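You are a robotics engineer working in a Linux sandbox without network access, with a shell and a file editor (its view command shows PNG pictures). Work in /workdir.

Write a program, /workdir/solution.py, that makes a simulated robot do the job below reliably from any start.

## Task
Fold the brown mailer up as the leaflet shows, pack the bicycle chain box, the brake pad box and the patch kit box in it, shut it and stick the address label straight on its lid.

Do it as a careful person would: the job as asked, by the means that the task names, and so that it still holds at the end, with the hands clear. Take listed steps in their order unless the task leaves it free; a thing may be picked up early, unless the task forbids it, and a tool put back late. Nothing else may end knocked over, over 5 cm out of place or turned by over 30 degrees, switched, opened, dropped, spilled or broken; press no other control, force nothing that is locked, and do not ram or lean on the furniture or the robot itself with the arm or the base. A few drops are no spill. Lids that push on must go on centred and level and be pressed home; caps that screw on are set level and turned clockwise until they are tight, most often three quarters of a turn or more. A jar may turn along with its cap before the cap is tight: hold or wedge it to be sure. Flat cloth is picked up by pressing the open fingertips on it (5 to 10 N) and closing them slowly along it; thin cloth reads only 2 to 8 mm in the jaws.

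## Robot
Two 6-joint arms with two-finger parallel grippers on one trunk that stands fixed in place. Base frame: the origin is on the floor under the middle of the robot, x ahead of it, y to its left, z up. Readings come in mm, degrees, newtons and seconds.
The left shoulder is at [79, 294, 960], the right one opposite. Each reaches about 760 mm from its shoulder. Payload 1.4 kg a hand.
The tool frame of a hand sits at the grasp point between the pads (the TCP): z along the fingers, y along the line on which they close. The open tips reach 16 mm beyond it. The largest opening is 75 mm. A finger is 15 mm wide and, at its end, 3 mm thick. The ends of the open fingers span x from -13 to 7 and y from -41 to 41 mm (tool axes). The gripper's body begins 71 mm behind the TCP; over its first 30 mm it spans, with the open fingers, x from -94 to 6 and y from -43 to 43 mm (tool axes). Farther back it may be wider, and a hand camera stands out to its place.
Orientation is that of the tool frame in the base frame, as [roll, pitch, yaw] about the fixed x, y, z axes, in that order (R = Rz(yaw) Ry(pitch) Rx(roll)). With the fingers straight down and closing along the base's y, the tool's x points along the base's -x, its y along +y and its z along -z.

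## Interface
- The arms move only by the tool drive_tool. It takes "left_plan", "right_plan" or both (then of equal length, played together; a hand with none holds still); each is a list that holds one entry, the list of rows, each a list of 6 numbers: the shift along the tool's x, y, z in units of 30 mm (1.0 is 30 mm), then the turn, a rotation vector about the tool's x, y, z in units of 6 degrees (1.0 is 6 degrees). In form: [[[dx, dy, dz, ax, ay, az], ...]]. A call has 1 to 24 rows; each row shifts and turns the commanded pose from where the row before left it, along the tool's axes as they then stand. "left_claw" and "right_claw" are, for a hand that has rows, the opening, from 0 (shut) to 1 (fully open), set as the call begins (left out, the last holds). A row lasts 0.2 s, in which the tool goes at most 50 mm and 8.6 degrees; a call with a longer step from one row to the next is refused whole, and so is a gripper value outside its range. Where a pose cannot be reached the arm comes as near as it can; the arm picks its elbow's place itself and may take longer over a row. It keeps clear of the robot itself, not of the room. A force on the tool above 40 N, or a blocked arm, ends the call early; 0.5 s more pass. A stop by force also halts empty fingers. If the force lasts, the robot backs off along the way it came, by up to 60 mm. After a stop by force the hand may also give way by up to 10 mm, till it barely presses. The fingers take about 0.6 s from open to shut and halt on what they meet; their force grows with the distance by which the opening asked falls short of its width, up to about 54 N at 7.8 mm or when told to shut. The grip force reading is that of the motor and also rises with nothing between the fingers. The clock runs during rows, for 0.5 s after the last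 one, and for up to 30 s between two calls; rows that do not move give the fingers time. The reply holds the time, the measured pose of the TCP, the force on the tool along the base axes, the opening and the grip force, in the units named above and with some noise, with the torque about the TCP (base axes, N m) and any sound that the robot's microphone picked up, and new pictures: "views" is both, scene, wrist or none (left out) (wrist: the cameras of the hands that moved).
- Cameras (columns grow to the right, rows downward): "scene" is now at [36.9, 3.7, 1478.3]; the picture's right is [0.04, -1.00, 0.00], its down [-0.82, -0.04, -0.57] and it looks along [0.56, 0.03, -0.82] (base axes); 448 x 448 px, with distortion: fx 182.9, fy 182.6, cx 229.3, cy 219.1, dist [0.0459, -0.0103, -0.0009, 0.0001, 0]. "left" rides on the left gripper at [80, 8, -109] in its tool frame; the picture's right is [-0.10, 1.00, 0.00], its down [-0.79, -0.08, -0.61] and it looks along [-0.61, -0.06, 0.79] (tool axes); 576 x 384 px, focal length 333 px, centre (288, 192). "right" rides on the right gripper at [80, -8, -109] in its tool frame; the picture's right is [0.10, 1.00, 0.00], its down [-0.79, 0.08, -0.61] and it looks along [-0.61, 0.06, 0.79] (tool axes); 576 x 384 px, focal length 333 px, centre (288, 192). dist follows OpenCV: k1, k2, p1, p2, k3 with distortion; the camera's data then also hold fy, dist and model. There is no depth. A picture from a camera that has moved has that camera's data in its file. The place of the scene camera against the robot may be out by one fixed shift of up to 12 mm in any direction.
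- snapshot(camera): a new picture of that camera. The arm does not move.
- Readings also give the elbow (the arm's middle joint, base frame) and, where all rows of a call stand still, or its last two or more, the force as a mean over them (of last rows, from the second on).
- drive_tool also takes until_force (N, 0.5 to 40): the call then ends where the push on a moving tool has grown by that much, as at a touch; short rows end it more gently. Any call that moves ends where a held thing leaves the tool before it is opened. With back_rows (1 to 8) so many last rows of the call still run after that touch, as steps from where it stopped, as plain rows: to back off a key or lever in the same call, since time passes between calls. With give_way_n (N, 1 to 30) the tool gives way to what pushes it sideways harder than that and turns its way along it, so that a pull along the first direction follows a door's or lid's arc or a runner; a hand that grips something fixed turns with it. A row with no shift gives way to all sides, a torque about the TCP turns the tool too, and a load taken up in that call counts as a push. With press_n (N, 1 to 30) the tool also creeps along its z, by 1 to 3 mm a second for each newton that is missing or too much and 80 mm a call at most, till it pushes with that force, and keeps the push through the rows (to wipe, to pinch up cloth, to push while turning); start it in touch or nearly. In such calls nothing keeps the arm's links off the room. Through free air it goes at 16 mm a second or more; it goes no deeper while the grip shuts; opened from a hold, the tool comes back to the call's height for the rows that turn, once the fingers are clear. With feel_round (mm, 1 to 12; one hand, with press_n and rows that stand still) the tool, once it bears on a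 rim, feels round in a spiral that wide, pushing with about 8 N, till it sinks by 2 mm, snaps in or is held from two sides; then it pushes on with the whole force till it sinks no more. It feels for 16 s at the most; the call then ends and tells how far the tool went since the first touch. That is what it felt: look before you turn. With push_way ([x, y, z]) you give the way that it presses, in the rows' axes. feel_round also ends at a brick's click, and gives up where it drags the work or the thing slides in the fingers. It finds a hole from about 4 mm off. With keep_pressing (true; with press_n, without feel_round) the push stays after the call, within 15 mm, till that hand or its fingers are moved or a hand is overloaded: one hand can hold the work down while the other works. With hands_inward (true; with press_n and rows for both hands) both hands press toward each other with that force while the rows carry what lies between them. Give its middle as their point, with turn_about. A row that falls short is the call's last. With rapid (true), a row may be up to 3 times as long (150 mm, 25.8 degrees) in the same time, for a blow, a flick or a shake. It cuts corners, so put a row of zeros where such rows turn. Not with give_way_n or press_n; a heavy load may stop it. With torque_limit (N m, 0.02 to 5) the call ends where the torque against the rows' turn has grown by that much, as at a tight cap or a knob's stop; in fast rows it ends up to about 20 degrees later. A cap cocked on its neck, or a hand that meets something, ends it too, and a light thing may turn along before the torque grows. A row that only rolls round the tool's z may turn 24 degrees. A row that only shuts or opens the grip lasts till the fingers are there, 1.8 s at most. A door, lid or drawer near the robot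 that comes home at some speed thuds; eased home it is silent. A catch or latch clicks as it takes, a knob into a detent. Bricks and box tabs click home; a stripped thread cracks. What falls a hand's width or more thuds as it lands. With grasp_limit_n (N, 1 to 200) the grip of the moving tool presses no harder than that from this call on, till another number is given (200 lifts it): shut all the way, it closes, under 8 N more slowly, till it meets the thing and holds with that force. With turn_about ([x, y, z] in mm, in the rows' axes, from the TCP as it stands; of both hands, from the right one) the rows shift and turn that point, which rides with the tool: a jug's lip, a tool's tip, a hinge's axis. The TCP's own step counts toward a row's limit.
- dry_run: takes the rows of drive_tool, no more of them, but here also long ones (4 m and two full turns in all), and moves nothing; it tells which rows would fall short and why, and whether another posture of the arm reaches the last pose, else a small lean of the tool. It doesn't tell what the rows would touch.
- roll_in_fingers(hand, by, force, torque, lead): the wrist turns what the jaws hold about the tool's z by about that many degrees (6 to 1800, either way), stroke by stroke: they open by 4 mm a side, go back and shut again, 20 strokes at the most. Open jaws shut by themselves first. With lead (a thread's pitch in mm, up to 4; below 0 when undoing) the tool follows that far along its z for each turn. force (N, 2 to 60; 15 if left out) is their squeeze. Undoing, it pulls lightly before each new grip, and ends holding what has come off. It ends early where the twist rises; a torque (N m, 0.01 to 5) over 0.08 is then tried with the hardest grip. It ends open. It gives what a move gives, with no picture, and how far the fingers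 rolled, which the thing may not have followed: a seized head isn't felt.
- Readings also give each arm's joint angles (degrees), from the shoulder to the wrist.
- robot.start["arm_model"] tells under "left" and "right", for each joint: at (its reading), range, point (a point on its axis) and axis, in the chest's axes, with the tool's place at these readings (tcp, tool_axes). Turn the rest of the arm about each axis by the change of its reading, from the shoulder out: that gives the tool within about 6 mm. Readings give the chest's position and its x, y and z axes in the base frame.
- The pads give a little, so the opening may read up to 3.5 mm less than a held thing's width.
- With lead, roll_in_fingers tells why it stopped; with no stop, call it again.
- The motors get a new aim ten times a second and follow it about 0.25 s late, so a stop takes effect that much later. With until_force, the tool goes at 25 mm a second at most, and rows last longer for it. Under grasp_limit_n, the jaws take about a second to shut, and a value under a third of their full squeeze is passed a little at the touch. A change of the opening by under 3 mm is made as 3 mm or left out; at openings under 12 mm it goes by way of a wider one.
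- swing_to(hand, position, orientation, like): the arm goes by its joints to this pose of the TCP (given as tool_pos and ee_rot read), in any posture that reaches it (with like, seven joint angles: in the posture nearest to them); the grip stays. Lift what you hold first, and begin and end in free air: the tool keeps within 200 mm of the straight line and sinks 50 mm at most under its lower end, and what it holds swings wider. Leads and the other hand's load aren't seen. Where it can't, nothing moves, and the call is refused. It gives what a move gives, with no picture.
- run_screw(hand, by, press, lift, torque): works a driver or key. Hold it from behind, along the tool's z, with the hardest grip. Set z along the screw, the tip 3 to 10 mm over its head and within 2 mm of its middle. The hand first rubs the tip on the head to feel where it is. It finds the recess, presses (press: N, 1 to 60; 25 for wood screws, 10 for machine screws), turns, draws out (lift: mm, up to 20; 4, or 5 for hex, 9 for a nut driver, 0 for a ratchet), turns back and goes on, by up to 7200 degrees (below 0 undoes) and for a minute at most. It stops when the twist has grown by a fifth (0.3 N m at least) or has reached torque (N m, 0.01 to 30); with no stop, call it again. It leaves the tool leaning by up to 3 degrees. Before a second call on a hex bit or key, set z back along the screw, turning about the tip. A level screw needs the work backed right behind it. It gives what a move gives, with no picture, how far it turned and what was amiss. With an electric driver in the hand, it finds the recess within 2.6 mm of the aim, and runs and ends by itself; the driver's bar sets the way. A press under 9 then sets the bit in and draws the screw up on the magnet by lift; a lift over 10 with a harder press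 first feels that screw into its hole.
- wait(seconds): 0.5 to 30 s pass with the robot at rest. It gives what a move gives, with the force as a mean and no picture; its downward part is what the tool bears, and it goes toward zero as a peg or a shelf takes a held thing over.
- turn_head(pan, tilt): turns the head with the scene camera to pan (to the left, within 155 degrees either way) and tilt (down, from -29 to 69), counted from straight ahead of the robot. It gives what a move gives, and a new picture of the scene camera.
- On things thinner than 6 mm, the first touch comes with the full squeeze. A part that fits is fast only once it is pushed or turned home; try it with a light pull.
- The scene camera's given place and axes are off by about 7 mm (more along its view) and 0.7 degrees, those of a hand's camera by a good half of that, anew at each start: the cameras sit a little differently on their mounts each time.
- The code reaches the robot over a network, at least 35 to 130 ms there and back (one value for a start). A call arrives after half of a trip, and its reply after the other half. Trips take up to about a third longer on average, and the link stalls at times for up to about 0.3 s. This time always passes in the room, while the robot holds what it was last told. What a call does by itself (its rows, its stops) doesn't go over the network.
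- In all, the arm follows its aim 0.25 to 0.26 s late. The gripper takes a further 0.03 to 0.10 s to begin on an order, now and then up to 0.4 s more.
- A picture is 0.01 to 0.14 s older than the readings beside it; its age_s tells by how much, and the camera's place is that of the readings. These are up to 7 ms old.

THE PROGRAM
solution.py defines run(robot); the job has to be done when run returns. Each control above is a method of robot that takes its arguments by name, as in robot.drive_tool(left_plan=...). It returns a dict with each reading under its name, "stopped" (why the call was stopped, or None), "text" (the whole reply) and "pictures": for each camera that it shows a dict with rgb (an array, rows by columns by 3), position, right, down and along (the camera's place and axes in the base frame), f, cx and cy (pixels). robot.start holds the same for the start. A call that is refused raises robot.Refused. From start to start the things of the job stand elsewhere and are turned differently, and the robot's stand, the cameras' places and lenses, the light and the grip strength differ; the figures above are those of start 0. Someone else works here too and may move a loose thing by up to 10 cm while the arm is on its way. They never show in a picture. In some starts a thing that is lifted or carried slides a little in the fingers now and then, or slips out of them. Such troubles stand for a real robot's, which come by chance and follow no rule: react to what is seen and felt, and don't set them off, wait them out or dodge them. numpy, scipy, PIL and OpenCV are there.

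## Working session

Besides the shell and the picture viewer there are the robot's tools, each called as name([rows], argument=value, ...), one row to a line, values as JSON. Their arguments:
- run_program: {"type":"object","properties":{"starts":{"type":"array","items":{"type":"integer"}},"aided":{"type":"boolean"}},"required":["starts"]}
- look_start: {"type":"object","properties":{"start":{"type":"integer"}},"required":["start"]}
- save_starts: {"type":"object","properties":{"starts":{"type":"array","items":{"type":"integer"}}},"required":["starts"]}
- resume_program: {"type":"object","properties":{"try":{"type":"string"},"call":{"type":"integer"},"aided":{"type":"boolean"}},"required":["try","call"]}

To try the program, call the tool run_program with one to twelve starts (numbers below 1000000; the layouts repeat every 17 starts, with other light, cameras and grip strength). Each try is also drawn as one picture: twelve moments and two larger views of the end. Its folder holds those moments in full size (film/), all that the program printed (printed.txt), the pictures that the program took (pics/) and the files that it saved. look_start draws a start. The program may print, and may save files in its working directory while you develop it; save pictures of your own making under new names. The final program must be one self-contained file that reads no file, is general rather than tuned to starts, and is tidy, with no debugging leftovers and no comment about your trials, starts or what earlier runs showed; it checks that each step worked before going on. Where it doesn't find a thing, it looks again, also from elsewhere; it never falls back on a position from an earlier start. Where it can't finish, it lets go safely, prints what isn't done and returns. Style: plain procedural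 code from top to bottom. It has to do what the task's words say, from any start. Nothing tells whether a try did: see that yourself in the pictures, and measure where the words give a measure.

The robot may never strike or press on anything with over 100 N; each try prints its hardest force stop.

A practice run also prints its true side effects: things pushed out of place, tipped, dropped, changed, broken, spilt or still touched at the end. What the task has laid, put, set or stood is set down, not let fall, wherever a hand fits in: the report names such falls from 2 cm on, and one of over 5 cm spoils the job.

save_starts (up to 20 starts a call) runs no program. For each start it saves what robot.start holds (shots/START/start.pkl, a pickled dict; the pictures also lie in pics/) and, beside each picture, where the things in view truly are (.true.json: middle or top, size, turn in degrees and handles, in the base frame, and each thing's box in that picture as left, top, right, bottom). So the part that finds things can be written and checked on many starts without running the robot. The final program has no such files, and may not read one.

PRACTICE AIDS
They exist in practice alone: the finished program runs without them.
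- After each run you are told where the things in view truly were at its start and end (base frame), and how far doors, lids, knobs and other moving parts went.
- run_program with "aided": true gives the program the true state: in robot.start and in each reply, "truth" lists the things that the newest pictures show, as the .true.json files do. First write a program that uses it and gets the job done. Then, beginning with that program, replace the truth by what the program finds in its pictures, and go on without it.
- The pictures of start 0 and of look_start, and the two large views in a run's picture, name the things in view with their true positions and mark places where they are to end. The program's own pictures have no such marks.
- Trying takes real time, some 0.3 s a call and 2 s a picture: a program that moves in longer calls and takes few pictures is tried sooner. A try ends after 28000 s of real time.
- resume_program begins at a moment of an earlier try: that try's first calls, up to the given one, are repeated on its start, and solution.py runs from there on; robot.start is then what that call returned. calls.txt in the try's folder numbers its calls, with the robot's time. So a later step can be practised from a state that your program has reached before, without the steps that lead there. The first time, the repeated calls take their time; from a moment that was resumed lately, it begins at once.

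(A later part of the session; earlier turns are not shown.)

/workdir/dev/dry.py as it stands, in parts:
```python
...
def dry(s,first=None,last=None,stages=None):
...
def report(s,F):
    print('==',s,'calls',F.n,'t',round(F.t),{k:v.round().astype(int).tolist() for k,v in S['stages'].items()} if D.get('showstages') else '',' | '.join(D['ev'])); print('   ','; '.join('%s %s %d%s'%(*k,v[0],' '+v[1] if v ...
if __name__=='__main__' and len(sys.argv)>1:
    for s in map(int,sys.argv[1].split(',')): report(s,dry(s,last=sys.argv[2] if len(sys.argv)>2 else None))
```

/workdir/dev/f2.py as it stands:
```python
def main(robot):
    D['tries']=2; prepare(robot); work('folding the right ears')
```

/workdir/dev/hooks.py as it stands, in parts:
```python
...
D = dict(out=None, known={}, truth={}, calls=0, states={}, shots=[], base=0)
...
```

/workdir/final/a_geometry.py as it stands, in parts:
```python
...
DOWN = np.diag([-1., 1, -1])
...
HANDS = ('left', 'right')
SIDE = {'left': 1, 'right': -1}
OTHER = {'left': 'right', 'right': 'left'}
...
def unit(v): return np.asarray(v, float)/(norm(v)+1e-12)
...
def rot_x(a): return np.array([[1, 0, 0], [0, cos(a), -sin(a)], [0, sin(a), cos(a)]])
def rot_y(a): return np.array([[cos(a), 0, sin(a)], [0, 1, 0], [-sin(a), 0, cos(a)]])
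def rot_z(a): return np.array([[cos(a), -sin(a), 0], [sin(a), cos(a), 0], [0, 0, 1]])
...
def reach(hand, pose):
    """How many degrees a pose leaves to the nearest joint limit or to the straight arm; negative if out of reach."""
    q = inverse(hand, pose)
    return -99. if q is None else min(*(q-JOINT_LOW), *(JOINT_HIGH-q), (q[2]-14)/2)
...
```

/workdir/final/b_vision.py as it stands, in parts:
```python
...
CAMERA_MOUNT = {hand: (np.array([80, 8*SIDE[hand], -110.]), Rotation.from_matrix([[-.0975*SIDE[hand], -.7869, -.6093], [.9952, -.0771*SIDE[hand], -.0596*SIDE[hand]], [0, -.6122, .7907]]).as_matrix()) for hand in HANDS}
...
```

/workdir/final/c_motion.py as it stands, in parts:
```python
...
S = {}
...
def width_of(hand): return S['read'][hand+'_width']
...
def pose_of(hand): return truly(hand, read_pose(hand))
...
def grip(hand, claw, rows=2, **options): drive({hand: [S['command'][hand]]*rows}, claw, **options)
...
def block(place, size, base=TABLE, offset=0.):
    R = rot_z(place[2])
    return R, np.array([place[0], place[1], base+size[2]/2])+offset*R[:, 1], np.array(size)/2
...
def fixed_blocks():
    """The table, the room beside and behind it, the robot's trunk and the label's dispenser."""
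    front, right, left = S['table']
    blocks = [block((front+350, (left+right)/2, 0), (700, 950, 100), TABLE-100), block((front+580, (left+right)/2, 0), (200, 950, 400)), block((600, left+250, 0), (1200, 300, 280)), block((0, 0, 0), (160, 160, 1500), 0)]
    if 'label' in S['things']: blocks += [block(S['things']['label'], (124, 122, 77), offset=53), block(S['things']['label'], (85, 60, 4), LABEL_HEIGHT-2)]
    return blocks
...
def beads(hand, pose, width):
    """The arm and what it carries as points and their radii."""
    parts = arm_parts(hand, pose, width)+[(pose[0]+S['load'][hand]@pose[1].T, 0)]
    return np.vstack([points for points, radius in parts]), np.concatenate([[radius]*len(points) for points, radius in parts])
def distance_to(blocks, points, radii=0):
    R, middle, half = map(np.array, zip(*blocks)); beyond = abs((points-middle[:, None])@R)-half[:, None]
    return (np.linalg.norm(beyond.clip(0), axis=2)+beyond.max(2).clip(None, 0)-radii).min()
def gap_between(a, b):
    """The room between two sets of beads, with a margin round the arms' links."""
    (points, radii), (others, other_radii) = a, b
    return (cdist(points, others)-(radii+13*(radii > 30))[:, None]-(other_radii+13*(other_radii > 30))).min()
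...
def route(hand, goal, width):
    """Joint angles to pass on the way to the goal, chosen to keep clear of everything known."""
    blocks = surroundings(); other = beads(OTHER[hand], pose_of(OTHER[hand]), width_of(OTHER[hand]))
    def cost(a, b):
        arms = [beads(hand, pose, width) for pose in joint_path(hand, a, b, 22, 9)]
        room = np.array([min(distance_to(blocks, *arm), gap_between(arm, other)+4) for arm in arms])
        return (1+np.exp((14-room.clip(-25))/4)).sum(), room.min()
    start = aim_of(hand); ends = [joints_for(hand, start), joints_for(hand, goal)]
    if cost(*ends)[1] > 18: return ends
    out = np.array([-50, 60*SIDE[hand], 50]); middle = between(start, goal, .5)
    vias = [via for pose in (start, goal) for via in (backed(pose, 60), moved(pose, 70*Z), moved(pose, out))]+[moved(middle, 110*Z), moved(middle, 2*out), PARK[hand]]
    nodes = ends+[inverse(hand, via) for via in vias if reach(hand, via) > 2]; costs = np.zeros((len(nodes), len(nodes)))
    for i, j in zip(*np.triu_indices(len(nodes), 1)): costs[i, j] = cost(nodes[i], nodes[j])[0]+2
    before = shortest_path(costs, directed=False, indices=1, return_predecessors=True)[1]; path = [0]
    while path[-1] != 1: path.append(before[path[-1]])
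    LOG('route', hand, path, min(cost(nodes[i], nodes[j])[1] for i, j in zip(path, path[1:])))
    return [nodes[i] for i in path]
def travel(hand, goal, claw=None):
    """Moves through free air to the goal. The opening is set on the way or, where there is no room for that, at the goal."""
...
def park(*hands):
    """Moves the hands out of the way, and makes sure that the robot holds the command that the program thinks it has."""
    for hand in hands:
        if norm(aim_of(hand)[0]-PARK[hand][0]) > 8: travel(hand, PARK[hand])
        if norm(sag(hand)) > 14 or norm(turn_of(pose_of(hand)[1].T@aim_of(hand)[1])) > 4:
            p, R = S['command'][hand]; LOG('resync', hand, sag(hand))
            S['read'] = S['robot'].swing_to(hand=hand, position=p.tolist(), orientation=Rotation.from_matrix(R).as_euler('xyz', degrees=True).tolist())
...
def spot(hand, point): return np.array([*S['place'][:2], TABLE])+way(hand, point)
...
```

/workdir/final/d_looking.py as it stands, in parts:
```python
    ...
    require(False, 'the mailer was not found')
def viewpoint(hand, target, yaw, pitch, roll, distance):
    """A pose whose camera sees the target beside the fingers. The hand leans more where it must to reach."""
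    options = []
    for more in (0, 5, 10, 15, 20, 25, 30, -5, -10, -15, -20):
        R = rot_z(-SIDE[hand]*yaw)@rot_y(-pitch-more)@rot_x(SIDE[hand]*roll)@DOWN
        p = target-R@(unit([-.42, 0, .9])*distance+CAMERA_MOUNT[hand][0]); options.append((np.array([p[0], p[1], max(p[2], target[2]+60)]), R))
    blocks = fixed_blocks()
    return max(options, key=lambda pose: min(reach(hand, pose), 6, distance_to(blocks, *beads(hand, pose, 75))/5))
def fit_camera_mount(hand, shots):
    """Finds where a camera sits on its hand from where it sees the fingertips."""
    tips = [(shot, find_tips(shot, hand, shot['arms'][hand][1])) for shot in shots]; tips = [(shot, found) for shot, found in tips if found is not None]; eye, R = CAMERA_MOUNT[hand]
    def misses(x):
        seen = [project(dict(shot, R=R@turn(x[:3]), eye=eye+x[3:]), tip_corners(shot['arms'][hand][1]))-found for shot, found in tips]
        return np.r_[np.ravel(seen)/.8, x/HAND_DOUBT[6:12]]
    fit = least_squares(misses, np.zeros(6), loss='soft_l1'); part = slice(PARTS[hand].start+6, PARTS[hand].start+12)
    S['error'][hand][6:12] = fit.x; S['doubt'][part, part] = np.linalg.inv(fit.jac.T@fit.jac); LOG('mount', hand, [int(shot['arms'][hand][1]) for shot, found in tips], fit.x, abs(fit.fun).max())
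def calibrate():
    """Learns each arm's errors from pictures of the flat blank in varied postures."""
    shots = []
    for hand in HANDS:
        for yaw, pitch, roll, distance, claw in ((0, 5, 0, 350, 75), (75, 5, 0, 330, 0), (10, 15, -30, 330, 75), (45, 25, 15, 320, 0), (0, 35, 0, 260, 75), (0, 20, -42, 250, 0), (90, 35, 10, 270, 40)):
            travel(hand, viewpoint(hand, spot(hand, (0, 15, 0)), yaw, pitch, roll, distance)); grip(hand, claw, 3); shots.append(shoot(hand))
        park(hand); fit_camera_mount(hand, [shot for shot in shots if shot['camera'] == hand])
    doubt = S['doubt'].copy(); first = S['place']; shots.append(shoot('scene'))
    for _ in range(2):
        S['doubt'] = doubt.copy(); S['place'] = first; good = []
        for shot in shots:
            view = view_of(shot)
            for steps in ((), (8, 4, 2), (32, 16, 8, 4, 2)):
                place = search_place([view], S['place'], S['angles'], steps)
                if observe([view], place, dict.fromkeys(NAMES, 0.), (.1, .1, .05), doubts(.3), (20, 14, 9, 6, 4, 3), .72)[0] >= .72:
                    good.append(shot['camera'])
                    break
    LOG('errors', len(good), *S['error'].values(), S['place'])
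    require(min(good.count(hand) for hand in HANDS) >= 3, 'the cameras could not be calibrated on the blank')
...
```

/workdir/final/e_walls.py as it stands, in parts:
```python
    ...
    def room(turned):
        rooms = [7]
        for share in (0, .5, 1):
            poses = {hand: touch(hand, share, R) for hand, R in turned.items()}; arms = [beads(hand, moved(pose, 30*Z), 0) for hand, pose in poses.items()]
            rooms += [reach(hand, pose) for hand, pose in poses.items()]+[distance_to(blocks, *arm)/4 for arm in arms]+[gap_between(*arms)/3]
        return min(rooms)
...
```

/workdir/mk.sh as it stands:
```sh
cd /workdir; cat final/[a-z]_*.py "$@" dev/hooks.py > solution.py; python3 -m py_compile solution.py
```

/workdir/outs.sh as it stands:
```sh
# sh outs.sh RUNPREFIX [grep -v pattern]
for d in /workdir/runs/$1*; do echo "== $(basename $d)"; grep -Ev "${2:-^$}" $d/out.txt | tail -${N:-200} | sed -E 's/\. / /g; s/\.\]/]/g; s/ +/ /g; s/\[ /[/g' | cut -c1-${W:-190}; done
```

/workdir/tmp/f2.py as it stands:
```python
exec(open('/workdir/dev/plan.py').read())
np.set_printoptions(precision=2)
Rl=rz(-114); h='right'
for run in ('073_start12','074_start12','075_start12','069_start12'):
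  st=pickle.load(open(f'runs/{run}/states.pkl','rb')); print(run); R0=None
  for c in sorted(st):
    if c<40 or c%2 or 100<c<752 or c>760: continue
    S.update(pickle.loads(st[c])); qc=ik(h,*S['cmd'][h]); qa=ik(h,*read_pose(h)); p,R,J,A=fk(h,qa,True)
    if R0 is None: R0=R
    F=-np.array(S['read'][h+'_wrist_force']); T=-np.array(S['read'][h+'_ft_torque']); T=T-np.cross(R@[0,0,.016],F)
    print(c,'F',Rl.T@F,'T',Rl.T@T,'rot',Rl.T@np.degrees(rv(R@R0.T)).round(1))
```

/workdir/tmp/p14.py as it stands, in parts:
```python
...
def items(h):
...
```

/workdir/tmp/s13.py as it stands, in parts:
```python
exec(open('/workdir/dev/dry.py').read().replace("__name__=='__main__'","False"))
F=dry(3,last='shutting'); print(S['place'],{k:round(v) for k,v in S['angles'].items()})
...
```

View /workdir/tmp/a.png

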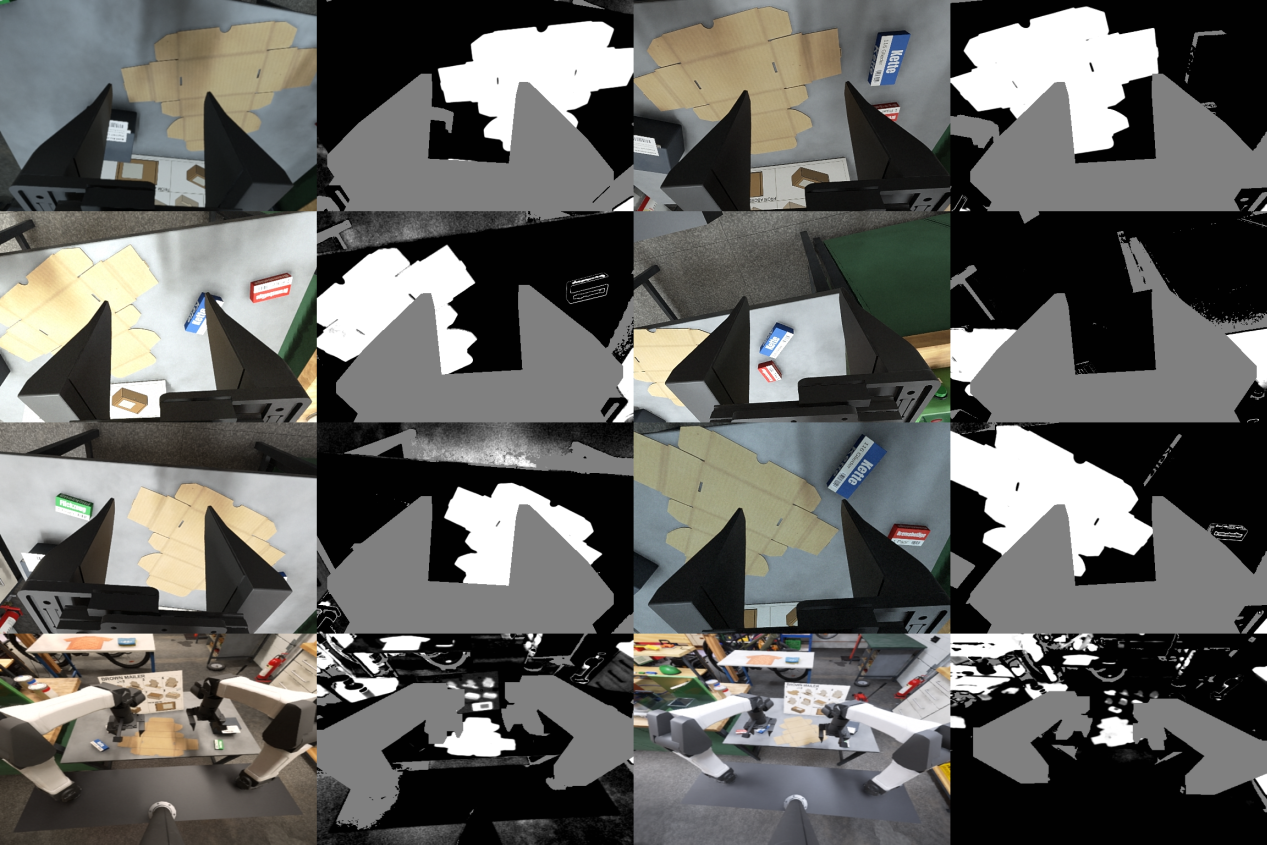

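```bash
cd /workdir && cat > tmp/s14.py <<'E'
exec(open('/workdir/dev/dry.py').read().replace("__name__=='__main__'","False"))
def cal():
    import inspect; line=[l for l in open('/workdir/final/d_looking.py') if 'for yaw, pitch, roll, distance, claw in' in l][0]; V=eval(line.split(' in ')[1].strip()[:-1]); th=S['things']; S['things']={}
    for hand in HANDS:
        for i,(yaw, pitch, roll, distance, claw) in enumerate(V):
            v=viewpoint(hand, spot(hand, (0, 15, 0)), yaw, pitch, roll, distance); b=beads(hand,v,75); travel(hand,v); grip(hand,claw); o=OTHER[hand]
            r=dict(gap=gap_between(b,beads(o,pose_of(o),75)),fixed=distance_to(fixed_blocks(),*b),reach=reach(hand,v)*4,feeder=distance_to([block(th['label'],(124,122,77),offset=53)],*b))
            if min(r.values())<12: D['ev'].append('%s%d %s'%(hand[0],i,{k:round(x) for k,x in r.items() if x<12}))
        park(hand)
    S['things']=th; raise KeyError
for s in range(17): F=dry(s,first=cal); report(s,F)
E
python3 tmp/s14.py | grep -v '^ *$'
```

```text
== 0 calls 32 t 60  
    card-feeder travel 0
== 1 calls 32 t 61  
== 2 calls 32 t 60  
== 3 calls 33 t 66  route cal right [0, 5, 1] -25 | r0 {'gap': -29} | route cal right [0, 5, 1] -15 | route cal right [0, 1] 4 | r4 {'gap': 1}
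    gap travel -29
== 4 calls 32 t 60  
== 5 calls 32 t 62  route cal right [0, 4, 1] -23 | r0 {'gap': -28} | route cal right [0, 4, 1] -7 | route cal right [0, 1] 3 | r4 {'gap': -2}
    gap travel -14
== 6 calls 32 t 62  route cal right [0, 6, 1] -16 | r0 {'gap': -20} | route cal right [0, 1] 4
    gap travel -20
== 7 calls 32 t 60  
== 8 calls 32 t 62  route cal right [0, 6, 1] -29 | r0 {'gap': -33} | route cal right [0, 1] -22 | r3 {'gap': 8} | r4 {'gap': 5}
    gap travel -26
== 9 calls 32 t 62  route cal right [0, 5, 1] -30 | r0 {'gap': -35} | route cal right [0, 1] -23 | r3 {'gap': 11}
    gap travel -34
== 10 calls 32 t 61  
== 11 calls 32 t 61  r4 {'gap': 12}
== 12 calls 32 t 62  r0 {'gap': 6} | route cal right [0, 7, 1] 2 | r4 {'gap': -14}
== 13 calls 34 t 74  route cal right [0, 5, 1] -38 | r0 {'gap': -43} | route cal right [0, 5, 1] -29 | route cal right [0, 2, 1] 1 | r3 {'gap': -3} | route cal right [0, 10, 1] -16 | r4 {'gap': -20}
    gap travel -42
== 14 calls 32 t 60  
== 15 calls 32 t 60  
== 16 calls 32 t 60  
```

```bash
cd /workdir && python3 - <<'E'
s=open('final/d_looking.py').read()
a=s.index("def viewpoint("); b=s.index("def fit_camera_mount")
s=s[:a]+'''def viewpoint(hand, target, yaw, pitch, roll, distance):
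    """A pose whose camera sees the target beside the fingers. The hand leans and turns more where it needs the room."""
    options = []; blocks = fixed_blocks(); other = other_arm(hand)
    for aside in (0, 15, 30, 45):
        for more in (0, 5, 10, 15, 20, 25, 30, -5, -10, -15, -20):
            R = rot_z(-SIDE[hand]*(yaw+aside))@rot_y(-pitch-more)@rot_x(SIDE[hand]*roll)@DOWN
            p = target-R@(unit([-.42, 0, .9])*distance+CAMERA_MOUNT[hand][0]); pose = (np.array([p[0], p[1], max(p[2], target[2]+60)]), R); arm = beads(hand, pose, 75)
            options.append((min(reach(hand, pose), distance_to(blocks, *arm)/5, gap_between(arm, other)/4), pose))
            if options[-1][0] >= 6: return pose
    return max(options, key=lambda option: option[0])[1]
'''+s[b:]
open('final/d_looking.py','w').write(s)
s=open('final/c_motion.py').read()
s=s.replace("other = beads(OTHER[hand], pose_of(OTHER[hand]), width_of(OTHER[hand]))","other = other_arm(hand)")
s=s.replace("def distance_to(","def other_arm(hand): return beads(OTHER[hand], pose_of(OTHER[hand]), width_of(OTHER[hand]))\ndef distance_to(")
open('final/c_motion.py','w').write(s)
E
python3 tmp/s14.py | grep -v '^ *$' | grep '[a-z] [a-z]\|{'; sh mk.sh dev/f2.py
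```

```text
    card-feeder travel 0
== 11 calls 32 t 61  r4 {'gap': 12}
```

run_program(starts=[12,1,0], aided=true)

```text
start 12: the program ran to its end; ended at 448 s after 242 calls; force stops 0; side effects: none; picture: runs/082_start12/film.png
truly, at the start (base frame, mm): brown mailer middle [404.0, 88.0, 751.0], turned -74.0 degrees; bicycle chain box middle [394.0, 456.0, 760.0], turned -21.0 degrees; brown mailer inside top [408.0, 89.0, 753.0], turned -74.0 degrees; brake pad box middle [646.0, 288.0, 759.0], turned -110.0 degrees; patch kit box middle [405.0, -228.0, 760.0], turned 27.0 degrees; address label middle [615.0, -127.0, 826.0], turned -114.0 degrees; brown mailer left wall top middle [363.0, 229.0, 751.0], turned to -0.0 degrees (shut 90.0, open 0.0); brown mailer left inner wall middle [355.0, 258.0, 751.0], turned to -0.0 degrees (shut 90.0, open 0.0); brown mailer left outer wall middle [372.0, 199.0, 751.0], turned to -0.0 degrees (shut 90.0, open 0.0); brown mailer left front ear middle [302.0, 169.0, 751.0], turned to -0.0 degrees (shut 90.0, open 0.0); brown mailer right front ear middle [361.0, -35.0, 751.0], turned to -0.0 degrees (shut 90.0, open 0.0); brown mailer left back ear middle [447.0, 211.0, 751.0], turned to 0.0 degrees (shut 90.0, open 0.0); brown mailer front wall middle [331.0, 67.0, 751.0], turned to 0.0 degrees (shut 90.0, open 0.0); brown mailer right outer wall middle [436.0, -24.0, 751.0], turned to -0.0 degrees (shut 90.0, open 0.0); brown mailer right wall top middle [445.0, -53.0, 751.0], turned to -0.0 degrees (shut 90.0, open 0.0); brown mailer right inner wall middle [453.0, -82.0, 751.0], turned to -0.0 degrees (shut 90.0, open 0.0)
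truly, at the end (base frame, mm): brown mailer middle [406.0, 79.0, 751.0], turned -93.0 degrees; bicycle chain box middle [394.0, 456.0, 760.0], turned -21.0 degrees; brown mailer inside top [410.0, 78.0, 753.0], turned -93.0 degrees; brake pad box middle [646.0, 288.0, 759.0], turned -110.0 degrees; patch kit box middle [413.0, -274.0, 760.0], turned 0.0 degrees; address label middle [615.0, -127.0, 826.0], turned -114.0 degrees; brown mailer left front ear middle [356.0, 187.0, 777.0], turned to -13.4 degrees (shut 90.0, open 0.0); brown mailer left inner wall middle [415.0, 255.0, 752.0], turned to 0.0 degrees (shut 90.0, open 0.0); brown mailer left wall top middle [413.0, 225.0, 752.0], turned to 1.0 degrees (shut 90.0, open 0.0); brown mailer left lid wing middle [471.0, 172.0, 853.0], turned to -1.0 degrees (shut 90.0, open 0.0); brown mailer left outer wall middle [412.0, 194.0, 751.0], turned to -0.0 degrees (shut 90.0, open 0.0); brown mailer front wall middle [356.0, 81.0, 779.0], turned to 87.9 degrees (shut 90.0, open 0.0); brown mailer left back ear middle [465.0, 182.0, 777.0], turned to -4.1 degrees (shut 90.0, open 0.0); brown mailer tuck flap middle [471.0, 75.0, 924.0], turned to 0.0 degrees (shut 90.0, open 0.0); brown mailer right inner wall middle [396.0, -98.0, 752.0], turned to -0.0 degrees (shut 90.0, open 0.0); brown mailer lid middle [466.0, 75.0, 853.0], turned to 3.5 degrees (shut 90.0, open 0.0)
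truly, parts that move: brown mailer left wall top turns from 90 (shut) to 0 (open) degrees: -0 at the start, -0 to 1 on the way, 1 at the end; brown mailer left inner wall turns from 90 (shut) to 0 (open) degrees: -0 at the start, -0 to -0 on the way, 0 at the end; brown mailer left outer wall turns from 90 (shut) to 0 (open) degrees: -0 at the start, -0 to 2.8 on the way, -0 at the end; brown mailer left front ear turns from 90 (shut) to 0 (open) degrees: -0 at the start, -30.2 to -0 on the way, -13.4 at the end; brown mailer right front ear turns from 90 (shut) to 0 (open) degrees: -0 at the start, -30.2 to -0 on the way, -13.4 at the end; brown mailer left back ear turns from 90 (shut) to 0 (open) degrees: 0 at the start, -18 to 0.3 on the way, -4.1 at the end; brown mailer front wall turns from 90 (shut) to 0 (open) degrees: 0 at the start, -4.8 to 149.2 on the way, 87.9 at the end; brown mailer right outer wall turns from 90 (shut) to 0 (open) degrees: -0 at the start, -0.1 to 2.3 on the way, 0 at the end
Trouble while raising the front and back walls: the front edge did not stay up

start 1: the program ran to its end; ended at 109 s after 75 calls; force stops 0; side effects: none; picture: runs/082_start1/film.png
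truly, at the start (base frame, mm): brown mailer middle [370.0, -9.0, 751.0], turned -98.0 degrees; bicycle chain box middle [367.0, 281.0, 760.0], turned -141.0 degrees; brown mailer inside top [374.0, -10.0, 753.0], turned -98.0 degrees; brake pad box middle [512.0, 241.0, 759.0], turned -166.0 degrees; patch kit box middle [328.0, -309.0, 760.0], turned 170.0 degrees; address label middle [419.0, -367.0, 826.0], turned -91.0 degrees; brown mailer left front ear middle [311.0, 106.0, 751.0], turned to -0.0 degrees (shut 90.0, open 0.0); brown mailer left outer wall middle [386.0, 105.0, 751.0], turned to -0.0 degrees (shut 90.0, open 0.0); brown mailer left wall top middle [391.0, 136.0, 751.0], turned to -0.0 degrees (shut 90.0, open 0.0); brown mailer left inner wall middle [395.0, 166.0, 751.0], turned to -0.0 degrees (shut 90.0, open 0.0); brown mailer right outer wall middle [353.0, -124.0, 751.0], turned to -0.0 degrees (shut 90.0, open 0.0); brown mailer right front ear middle [281.0, -104.0, 751.0], turned to -0.0 degrees (shut 90.0, open 0.0); brown mailer right wall top middle [349.0, -155.0, 751.0], turned to -0.0 degrees (shut 90.0, open 0.0); brown mailer right inner wall middle [345.0, -185.0, 751.0], turned to -0.0 degrees (shut 90.0, open 0.0); brown mailer front wall middle [294.0, 1.0, 751.0], turned to 0.0 degrees (shut 90.0, open 0.0); brown mailer left back ear middle [459.0, 85.0, 751.0], turned to 0.0 degrees (shut 90.0, open 0.0)
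truly, at the end (base frame, mm): brown mailer middle [370.0, -9.0, 751.0], turned -98.0 degrees; bicycle chain box middle [542.0, 319.0, 760.0], turned -179.0 degrees; brown mailer inside top [374.0, -10.0, 753.0], turned -98.0 degrees; brake pad box middle [512.0, 241.0, 759.0], turned -166.0 degrees; patch kit box middle [328.0, -309.0, 760.0], turned 170.0 degrees; address label middle [419.0, -367.0, 826.0], turned -91.0 degrees; brown mailer left inner wall middle [395.0, 166.0, 751.0], turned to -0.0 degrees (shut 90.0, open 0.0); brown mailer left wall top middle [391.0, 136.0, 751.0], turned to -0.0 degrees (shut 90.0, open 0.0); brown mailer left back ear middle [459.0, 85.0, 751.0], turned to 0.0 degrees (shut 90.0, open 0.0); brown mailer left lid wing middle [534.0, 65.0, 751.0], turned to 0.0 degrees (shut 90.0, open 0.0); brown mailer right inner wall middle [345.0, -185.0, 751.0], turned to -0.0 degrees (shut 90.0, open 0.0); brown mailer left outer wall middle [386.0, 105.0, 751.0], turned to -0.0 degrees (shut 90.0, open 0.0); brown mailer right wall top middle [349.0, -155.0, 751.0], turned to -0.0 degrees (shut 90.0, open 0.0); brown mailer right front ear middle [281.0, -104.0, 751.0], turned to -0.0 degrees (shut 90.0, open 0.0); brown mailer right outer wall middle [353.0, -124.0, 751.0], turned to -0.0 degrees (shut 90.0, open 0.0); label feeder middle [472.0, -369.0, 787.0], turned -91.0 degrees
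truly, parts that move: brown mailer left front ear turns from 90 (shut) to 0 (open) degrees: -0 at the start, -0 to -0 on the way, -0 at the end; brown mailer left outer wall turns from 90 (shut) to 0 (open) degrees: -0 at the start, -0 to -0 on the way, -0 at the end; brown mailer left wall top turns from 90 (shut) to 0 (open) degrees: -0 at the start, -0 to -0 on the way, -0 at the end; brown mailer left inner wall turns from 90 (shut) to 0 (open) degrees: -0 at the start, -0 to -0 on the way, -0 at the end; brown mailer right outer wall turns from 90 (shut) to 0 (open) degrees: -0 at the start, -0 to -0 on the way, -0 at the end; brown mailer right front ear turns from 90 (shut) to 0 (open) degrees: -0 at the start, -0 to -0 on the way, -0 at the end; brown mailer right wall top turns from 90 (shut) to 0 (open) degrees: -0 at the start, -0 to -0 on the way, -0 at the end; brown mailer right inner wall turns from 90 (shut) to 0 (open) degrees: -0 at the start, -0 to -0 on the way, -0 at the end
Trouble while moving the bicycle chain box aside: the left arm cannot reach there

start 0: the program ran to its end; ended at 385 s after 210 calls; force stops 0; side effects: none; picture: runs/082_start0/film.png
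truly, at the start (base frame, mm): brown mailer middle [489.0, -9.0, 751.0], turned -64.0 degrees; bicycle chain box middle [526.0, 278.0, 760.0], turned 155.0 degrees; brown mailer inside top [493.0, -7.0, 753.0], turned -64.0 degrees; brake pad box middle [481.0, 412.0, 759.0], turned -81.0 degrees; patch kit box middle [412.0, -264.0, 760.0], turned -2.0 degrees; address label middle [525.0, -269.0, 826.0], turned -106.0 degrees; brown mailer left inner wall middle [412.0, 150.0, 751.0], turned to -0.0 degrees (shut 90.0, open 0.0); brown mailer left wall top middle [425.0, 123.0, 751.0], turned to -0.0 degrees (shut 90.0, open 0.0); brown mailer front wall middle [421.0, -42.0, 751.0], turned to 0.0 degrees (shut 90.0, open 0.0); brown mailer left outer wall middle [438.0, 96.0, 751.0], turned to -0.0 degrees (shut 90.0, open 0.0); brown mailer left front ear middle [375.0, 54.0, 751.0], turned to -0.0 degrees (shut 90.0, open 0.0); brown mailer right front ear middle [468.0, -137.0, 751.0], turned to -0.0 degrees (shut 90.0, open 0.0); brown mailer left back ear middle [510.0, 120.0, 751.0], turned to 0.0 degrees (shut 90.0, open 0.0); brown mailer right outer wall middle [540.0, -113.0, 751.0], turned to -0.0 degrees (shut 90.0, open 0.0); brown mailer right wall top middle [554.0, -141.0, 751.0], turned to -0.0 degrees (shut 90.0, open 0.0); brown mailer left lid wing middle [583.0, 145.0, 751.0], turned to 0.0 degrees (shut 90.0, open 0.0)
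truly, at the end (base frame, mm): brown mailer middle [421.0, 73.0, 751.0], turned -91.0 degrees; bicycle chain box middle [526.0, 278.0, 760.0], turned 155.0 degrees; brown mailer inside top [425.0, 73.0, 753.0], turned -91.0 degrees; brake pad box middle [481.0, 412.0, 759.0], turned -81.0 degrees; patch kit box middle [412.0, -264.0, 760.0], turned -2.0 degrees; address label middle [525.0, -269.0, 826.0], turned -106.0 degrees; brown mailer left front ear middle [368.0, 179.0, 777.0], turned to -12.1 degrees (shut 90.0, open 0.0); brown mailer left inner wall middle [423.0, 250.0, 752.0], turned to 0.0 degrees (shut 90.0, open 0.0); brown mailer left wall top middle [423.0, 220.0, 752.0], turned to 0.3 degrees (shut 90.0, open 0.0); brown mailer left lid wing middle [487.0, 169.0, 853.0], turned to -1.0 degrees (shut 90.0, open 0.0); brown mailer left outer wall middle [422.0, 189.0, 751.0], turned to -0.0 degrees (shut 90.0, open 0.0); brown mailer front wall middle [371.0, 74.0, 779.0], turned to 87.4 degrees (shut 90.0, open 0.0); brown mailer left back ear middle [477.0, 178.0, 777.0], turned to -5.0 degrees (shut 90.0, open 0.0); brown mailer right inner wall middle [419.0, -104.0, 752.0], turned to -0.0 degrees (shut 90.0, open 0.0); brown mailer tuck flap middle [496.0, 72.0, 923.0], turned to -0.0 degrees (shut 90.0, open 0.0); brown mailer right front ear middle [365.0, -32.0, 777.0], turned to -12.1 degrees (shut 90.0, open 0.0)
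truly, parts that move: brown mailer left inner wall turns from 90 (shut) to 0 (open) degrees: -0 at the start, -0 to -0 on the way, 0 at the end; brown mailer left wall top turns from 90 (shut) to 0 (open) degrees: -0 at the start, -0 to 0.3 on the way, 0.3 at the end; brown mailer front wall turns from 90 (shut) to 0 (open) degrees: 0 at the start, -1.8 to 148.1 on the way, 87.4 at the end; brown mailer left outer wall turns from 90 (shut) to 0 (open) degrees: -0 at the start, -0 to 2.9 on the way, -0 at the end; brown mailer left front ear turns from 90 (shut) to 0 (open) degrees: -0 at the start, -27.8 to -0 on the way, -12.1 at the end; brown mailer right front ear turns from 90 (shut) to 0 (open) degrees: -0 at the start, -27.8 to -0 on the way, -12.1 at the end; brown mailer left back ear turns from 90 (shut) to 0 (open) degrees: 0 at the start, -18.9 to 0.3 on the way, -5 at the end; brown mailer right outer wall turns from 90 (shut) to 0 (open) degrees: -0 at the start, -0 to 1.8 on the way, -0 at the end
```

```bash
cd /workdir && W=220 sh outs.sh 082 'found|errors'
```

```text
== 082_start0
64 look at label [524.3 -267.2 74.8] 0.86 err [-0.7 1.8 0.8]
65 STEP raising the front and back walls 
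68 sight left 0.88 85 at [488 -4 -64] err [-1.5 5.3 0.1] 
80 look 0.83 at [369 38 -85] err [-1.1 5.3 -0.4] lfe+5 | 
83 sight left 0.92 88 at [368 38 -86] err [-2.4 5.2 -0.5] 
93 look 0.92 at [374 41 -91] err [-1 4.6 0.7] lfe+8 rbe-5 | 
95 sight left 0.89 91 at [374 40 -91] err [-1 4.1 0.6] lfe+8
98 sight right 0.78 31 at [373 41 -92] err [-2.5 4.9 0.5] lfe+8
108 @tipped r [60 -44 100] [-4 6 -3] w50 fw=6 bw=45 B[19 -3 3] t45
114 look 0.74 at [378 36 -90] err [-3.8 4.1 -0.6] fw+4 bw-15 tf-14 rfe+4 rbe-16 rlw-13 | fw=6 bw=20 tilt 16
116 sight right 0.73 51 at [378 36 -90] err [-3.8 4.5 -0.8] fw+9 bw-18 tf-14 rbe-16 rlw-13 tilt 16
132 @stood r [55 84 124] [1 1 -2] w2 bw=102 l=3 B[58 1 0] t105
142 @bent r [53 -44 28] [0 -0 -2] w2 85.4 fw=84 bw=50 l=1 B[8 4 -2] t0
154 look 0.84 at [391 49 -67] err [-1.4 2.7 -0 ] lwt+7 rwt+4 | fw=47 bw=50
154 STEP folding the back wall 
156 sight left 0.88 173 at [391 49 -67] err [-1.4 2.8 0.2] llw-6 lwt+7 rwt+4
166 @bent l [91 5 30] [-2 4 -12] w3 152.6 lbe=-19 bw=141 llw=-6 l=2 B[-10 -13 -3] t4
178 look 0.93 at [415 77 -93] err [0.6 3.6 0.1] lwt+4 rbe+5 | fw=46 bw=82 lbe=-5 rbe=-5
178 STEP folding the front wall 
180 sight left 0.74 33 at [413 79 -93] err [-0.6 5.7 -0 ] lwt+4 rbe+5
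183 sight right 0.65 63 at [413 79 -93] err [-0.6 5.7 -0 ] lwt+4 rbe+5
198 @front r [-47 -8 31] [-5 10 -9] w0 lfe=-25 rfe=-25 fw=148 B[8 -2 2] t0
210 look 0.92 at [422 77 -91] err [1.2 4.4 0.4] lbe+5 lwt+7 rbe+6 rwt+8 | fw=87 bw=81 lfe=-12 lbe=-5 rfe=-12 rbe=-5
210 STEP folding the right ears 
END calls 210 sim 384.9 real 628 cpu 29
== 082_start1
54 look at label [412.7 -375.9 88.6] 0.93 err [-6.3 -8.9 -0.4]
55 STEP moving the bicycle chain box aside 
57 look at bicycle chain box [361.4 284.7 37.7] 0.66 err [-5.6 3.7 -1.3]
57 shift bicycle chain box [361.4 284.7 -142.3] 0 [540 320 0] 
64 picked bicycle chain box 44.4 [-0.1 1.3 -0.7] 
73 TROUBLE the left arm cannot reach there 
CRASH [('go', 351), ('rows_through', 347), ('reading_for', 321), ('joints_for', 312), ('require', 310)] RuntimeError('the left arm cannot reach there')
END calls 75 sim 108.6 real 129 cpu 11
== 082_start12
53 look at label [616.2 -133.9 66.4] 0.86 err [1.2 -6.9 0.4]
54 STEP moving the patch kit box aside 
56 look at patch kit box [407.5 -233.3 26.3] 0.77 err [2.5 -5.3 -0.7]
56 shift patch kit box [407.5 -233.3 -153.7] 0 [412 -280 0] 
61 picked patch kit box 37.4 [-1.4 0.2 -1.7] 
70 STEP raising the front and back walls 
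73 sight left 0.86 83 at [409 87 -74] err [4.9 -1.4 -0 ] 
84 look 0.96 at [374 43 -90] err [4.7 -1.2 0.3] | 
86 sight left 0.91 92 at [374 42 -90] err [4.8 -2.1 0.2] 
89 sight right 0.84 32 at [373 43 -90] err [3.5 -1.5 0.2] 
99 @tipped r [65 -54 102] [-3 8 -3] w51 fw=6 bw=42 B[16 -3 2] t42
105 look 0.83 at [384 41 -88] err [9.9 0 -0.5] bw-17 tf-5 lwt+9 rfe+9 rbe-7 rlw-7 row-4 rwt+4 | fw=6 bw=18 tilt 10
105 TROUBLE the front edge did not stay up 
115 look 0.94 at [379 39 -88] err [5.3 -1.6 -0.3] bw-18 lfe+9 lbe-5 lwt+6 liw-5 rfe+7 rbe-5 riw+6 | bw=18 tilt 15
115 STEP raising the front and back walls 
118 sight left 0.84 83 at [377 40 -88] err [3.3 -1.4 -0.4] bw-17 lfe+8 lbe-4 lwt+6 liw-5 rfe+7 rbe-4 riw+6 tilt 17
128 look 0.93 at [372 41 -90] err [5 -1.9 -0.4] lbe-4 lwt+5 liw-7 rbe-8 row+4 rwt-13 riw+6 | bw=18
130 sight left 0.69 114 at [371 40 -91] err [4.4 -3 -0.7] lbe-4 lwt+5 liw-7 rbe-8 rwt-13 riw+7
133 sight right 0.41 29 at [371 40 -91] err [1.4 -3 -0.7] lbe-4 lwt+5 liw-7 rbe-8 rwt-13 riw+7
143 @tipped r [57 -41 103] [-3 7 -5] w50 fw=6 bw=49 B[20 -1 1] t49
149 look 0.77 at [384 44 -90] err [10.9 2.9 -1 ] fw+6 bw-24 lbe-5 lwt+5 rfe+8 rbe-7 rwt-7 | fw=6 bw=22 tilt 14
151 sight right 0.61 54 at [384 44 -90] err [10.9 2.9 -1 ] fw+10 bw-24 lbe-5 lwt+5 rfe+8 rbe-7 rwt-7 tilt 14
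165 @stood r [57 84 121] [-2 6 0] w2 fw=-5 bw=95 l=17 B[64 0 0] t111
174 @bent r [53 -48 27] [0 0 -3] w2 84.1 fw=77 bw=47 B[10 4 -1] t7
186 look 0.90 at [385 43 -67] err [5.5 -2.8 0.1] lwt+5 liw-6 | fw=42 bw=46 l=5
186 STEP folding the back wall 
188 sight left 0.83 137 at [385 43 -67] err [6.2 -2.6 0.3] lwt+5 liw-6
198 @bent l [91 6 29] [-2 1 -11] w4 152.0 lbe=-17 llw=-4 bw=141 B[-9 -11 -3] t0
210 look 0.94 at [413 77 -93] err [8.5 -2.3 -0.3] lbe+4 lwt+5 rbe+5 rwt-5 | fw=41 bw=82 l=4 lbe=-4 rbe=-4
210 STEP folding the front wall 
212 sight left 0.69 31 at [413 79 -93] err [7.6 -0.4 -0.4] lbe+4 lwt+5 liw-5 rbe+5 rwt-5
215 sight right 0.65 41 at [412 79 -93] err [6.7 -0.3 -0.4] lwt+6 liw-4 rbe+5 rwt-5
230 @front r [-47 -7 31] [-3 8 -11] w0 lfe=-27 fw=148 rfe=-27 B[2 -2 0] t0
242 look 0.94 at [415 77 -93] err [8.7 -2.4 -0.1] lbe+5 lwt+7 rwt-5 | fw=88 bw=82 l=4 lfe=-13 lbe=-4 rfe=-13 rbe=-4
242 STEP folding the right ears 
END calls 242 sim 448.3 real 736 cpu 32
```

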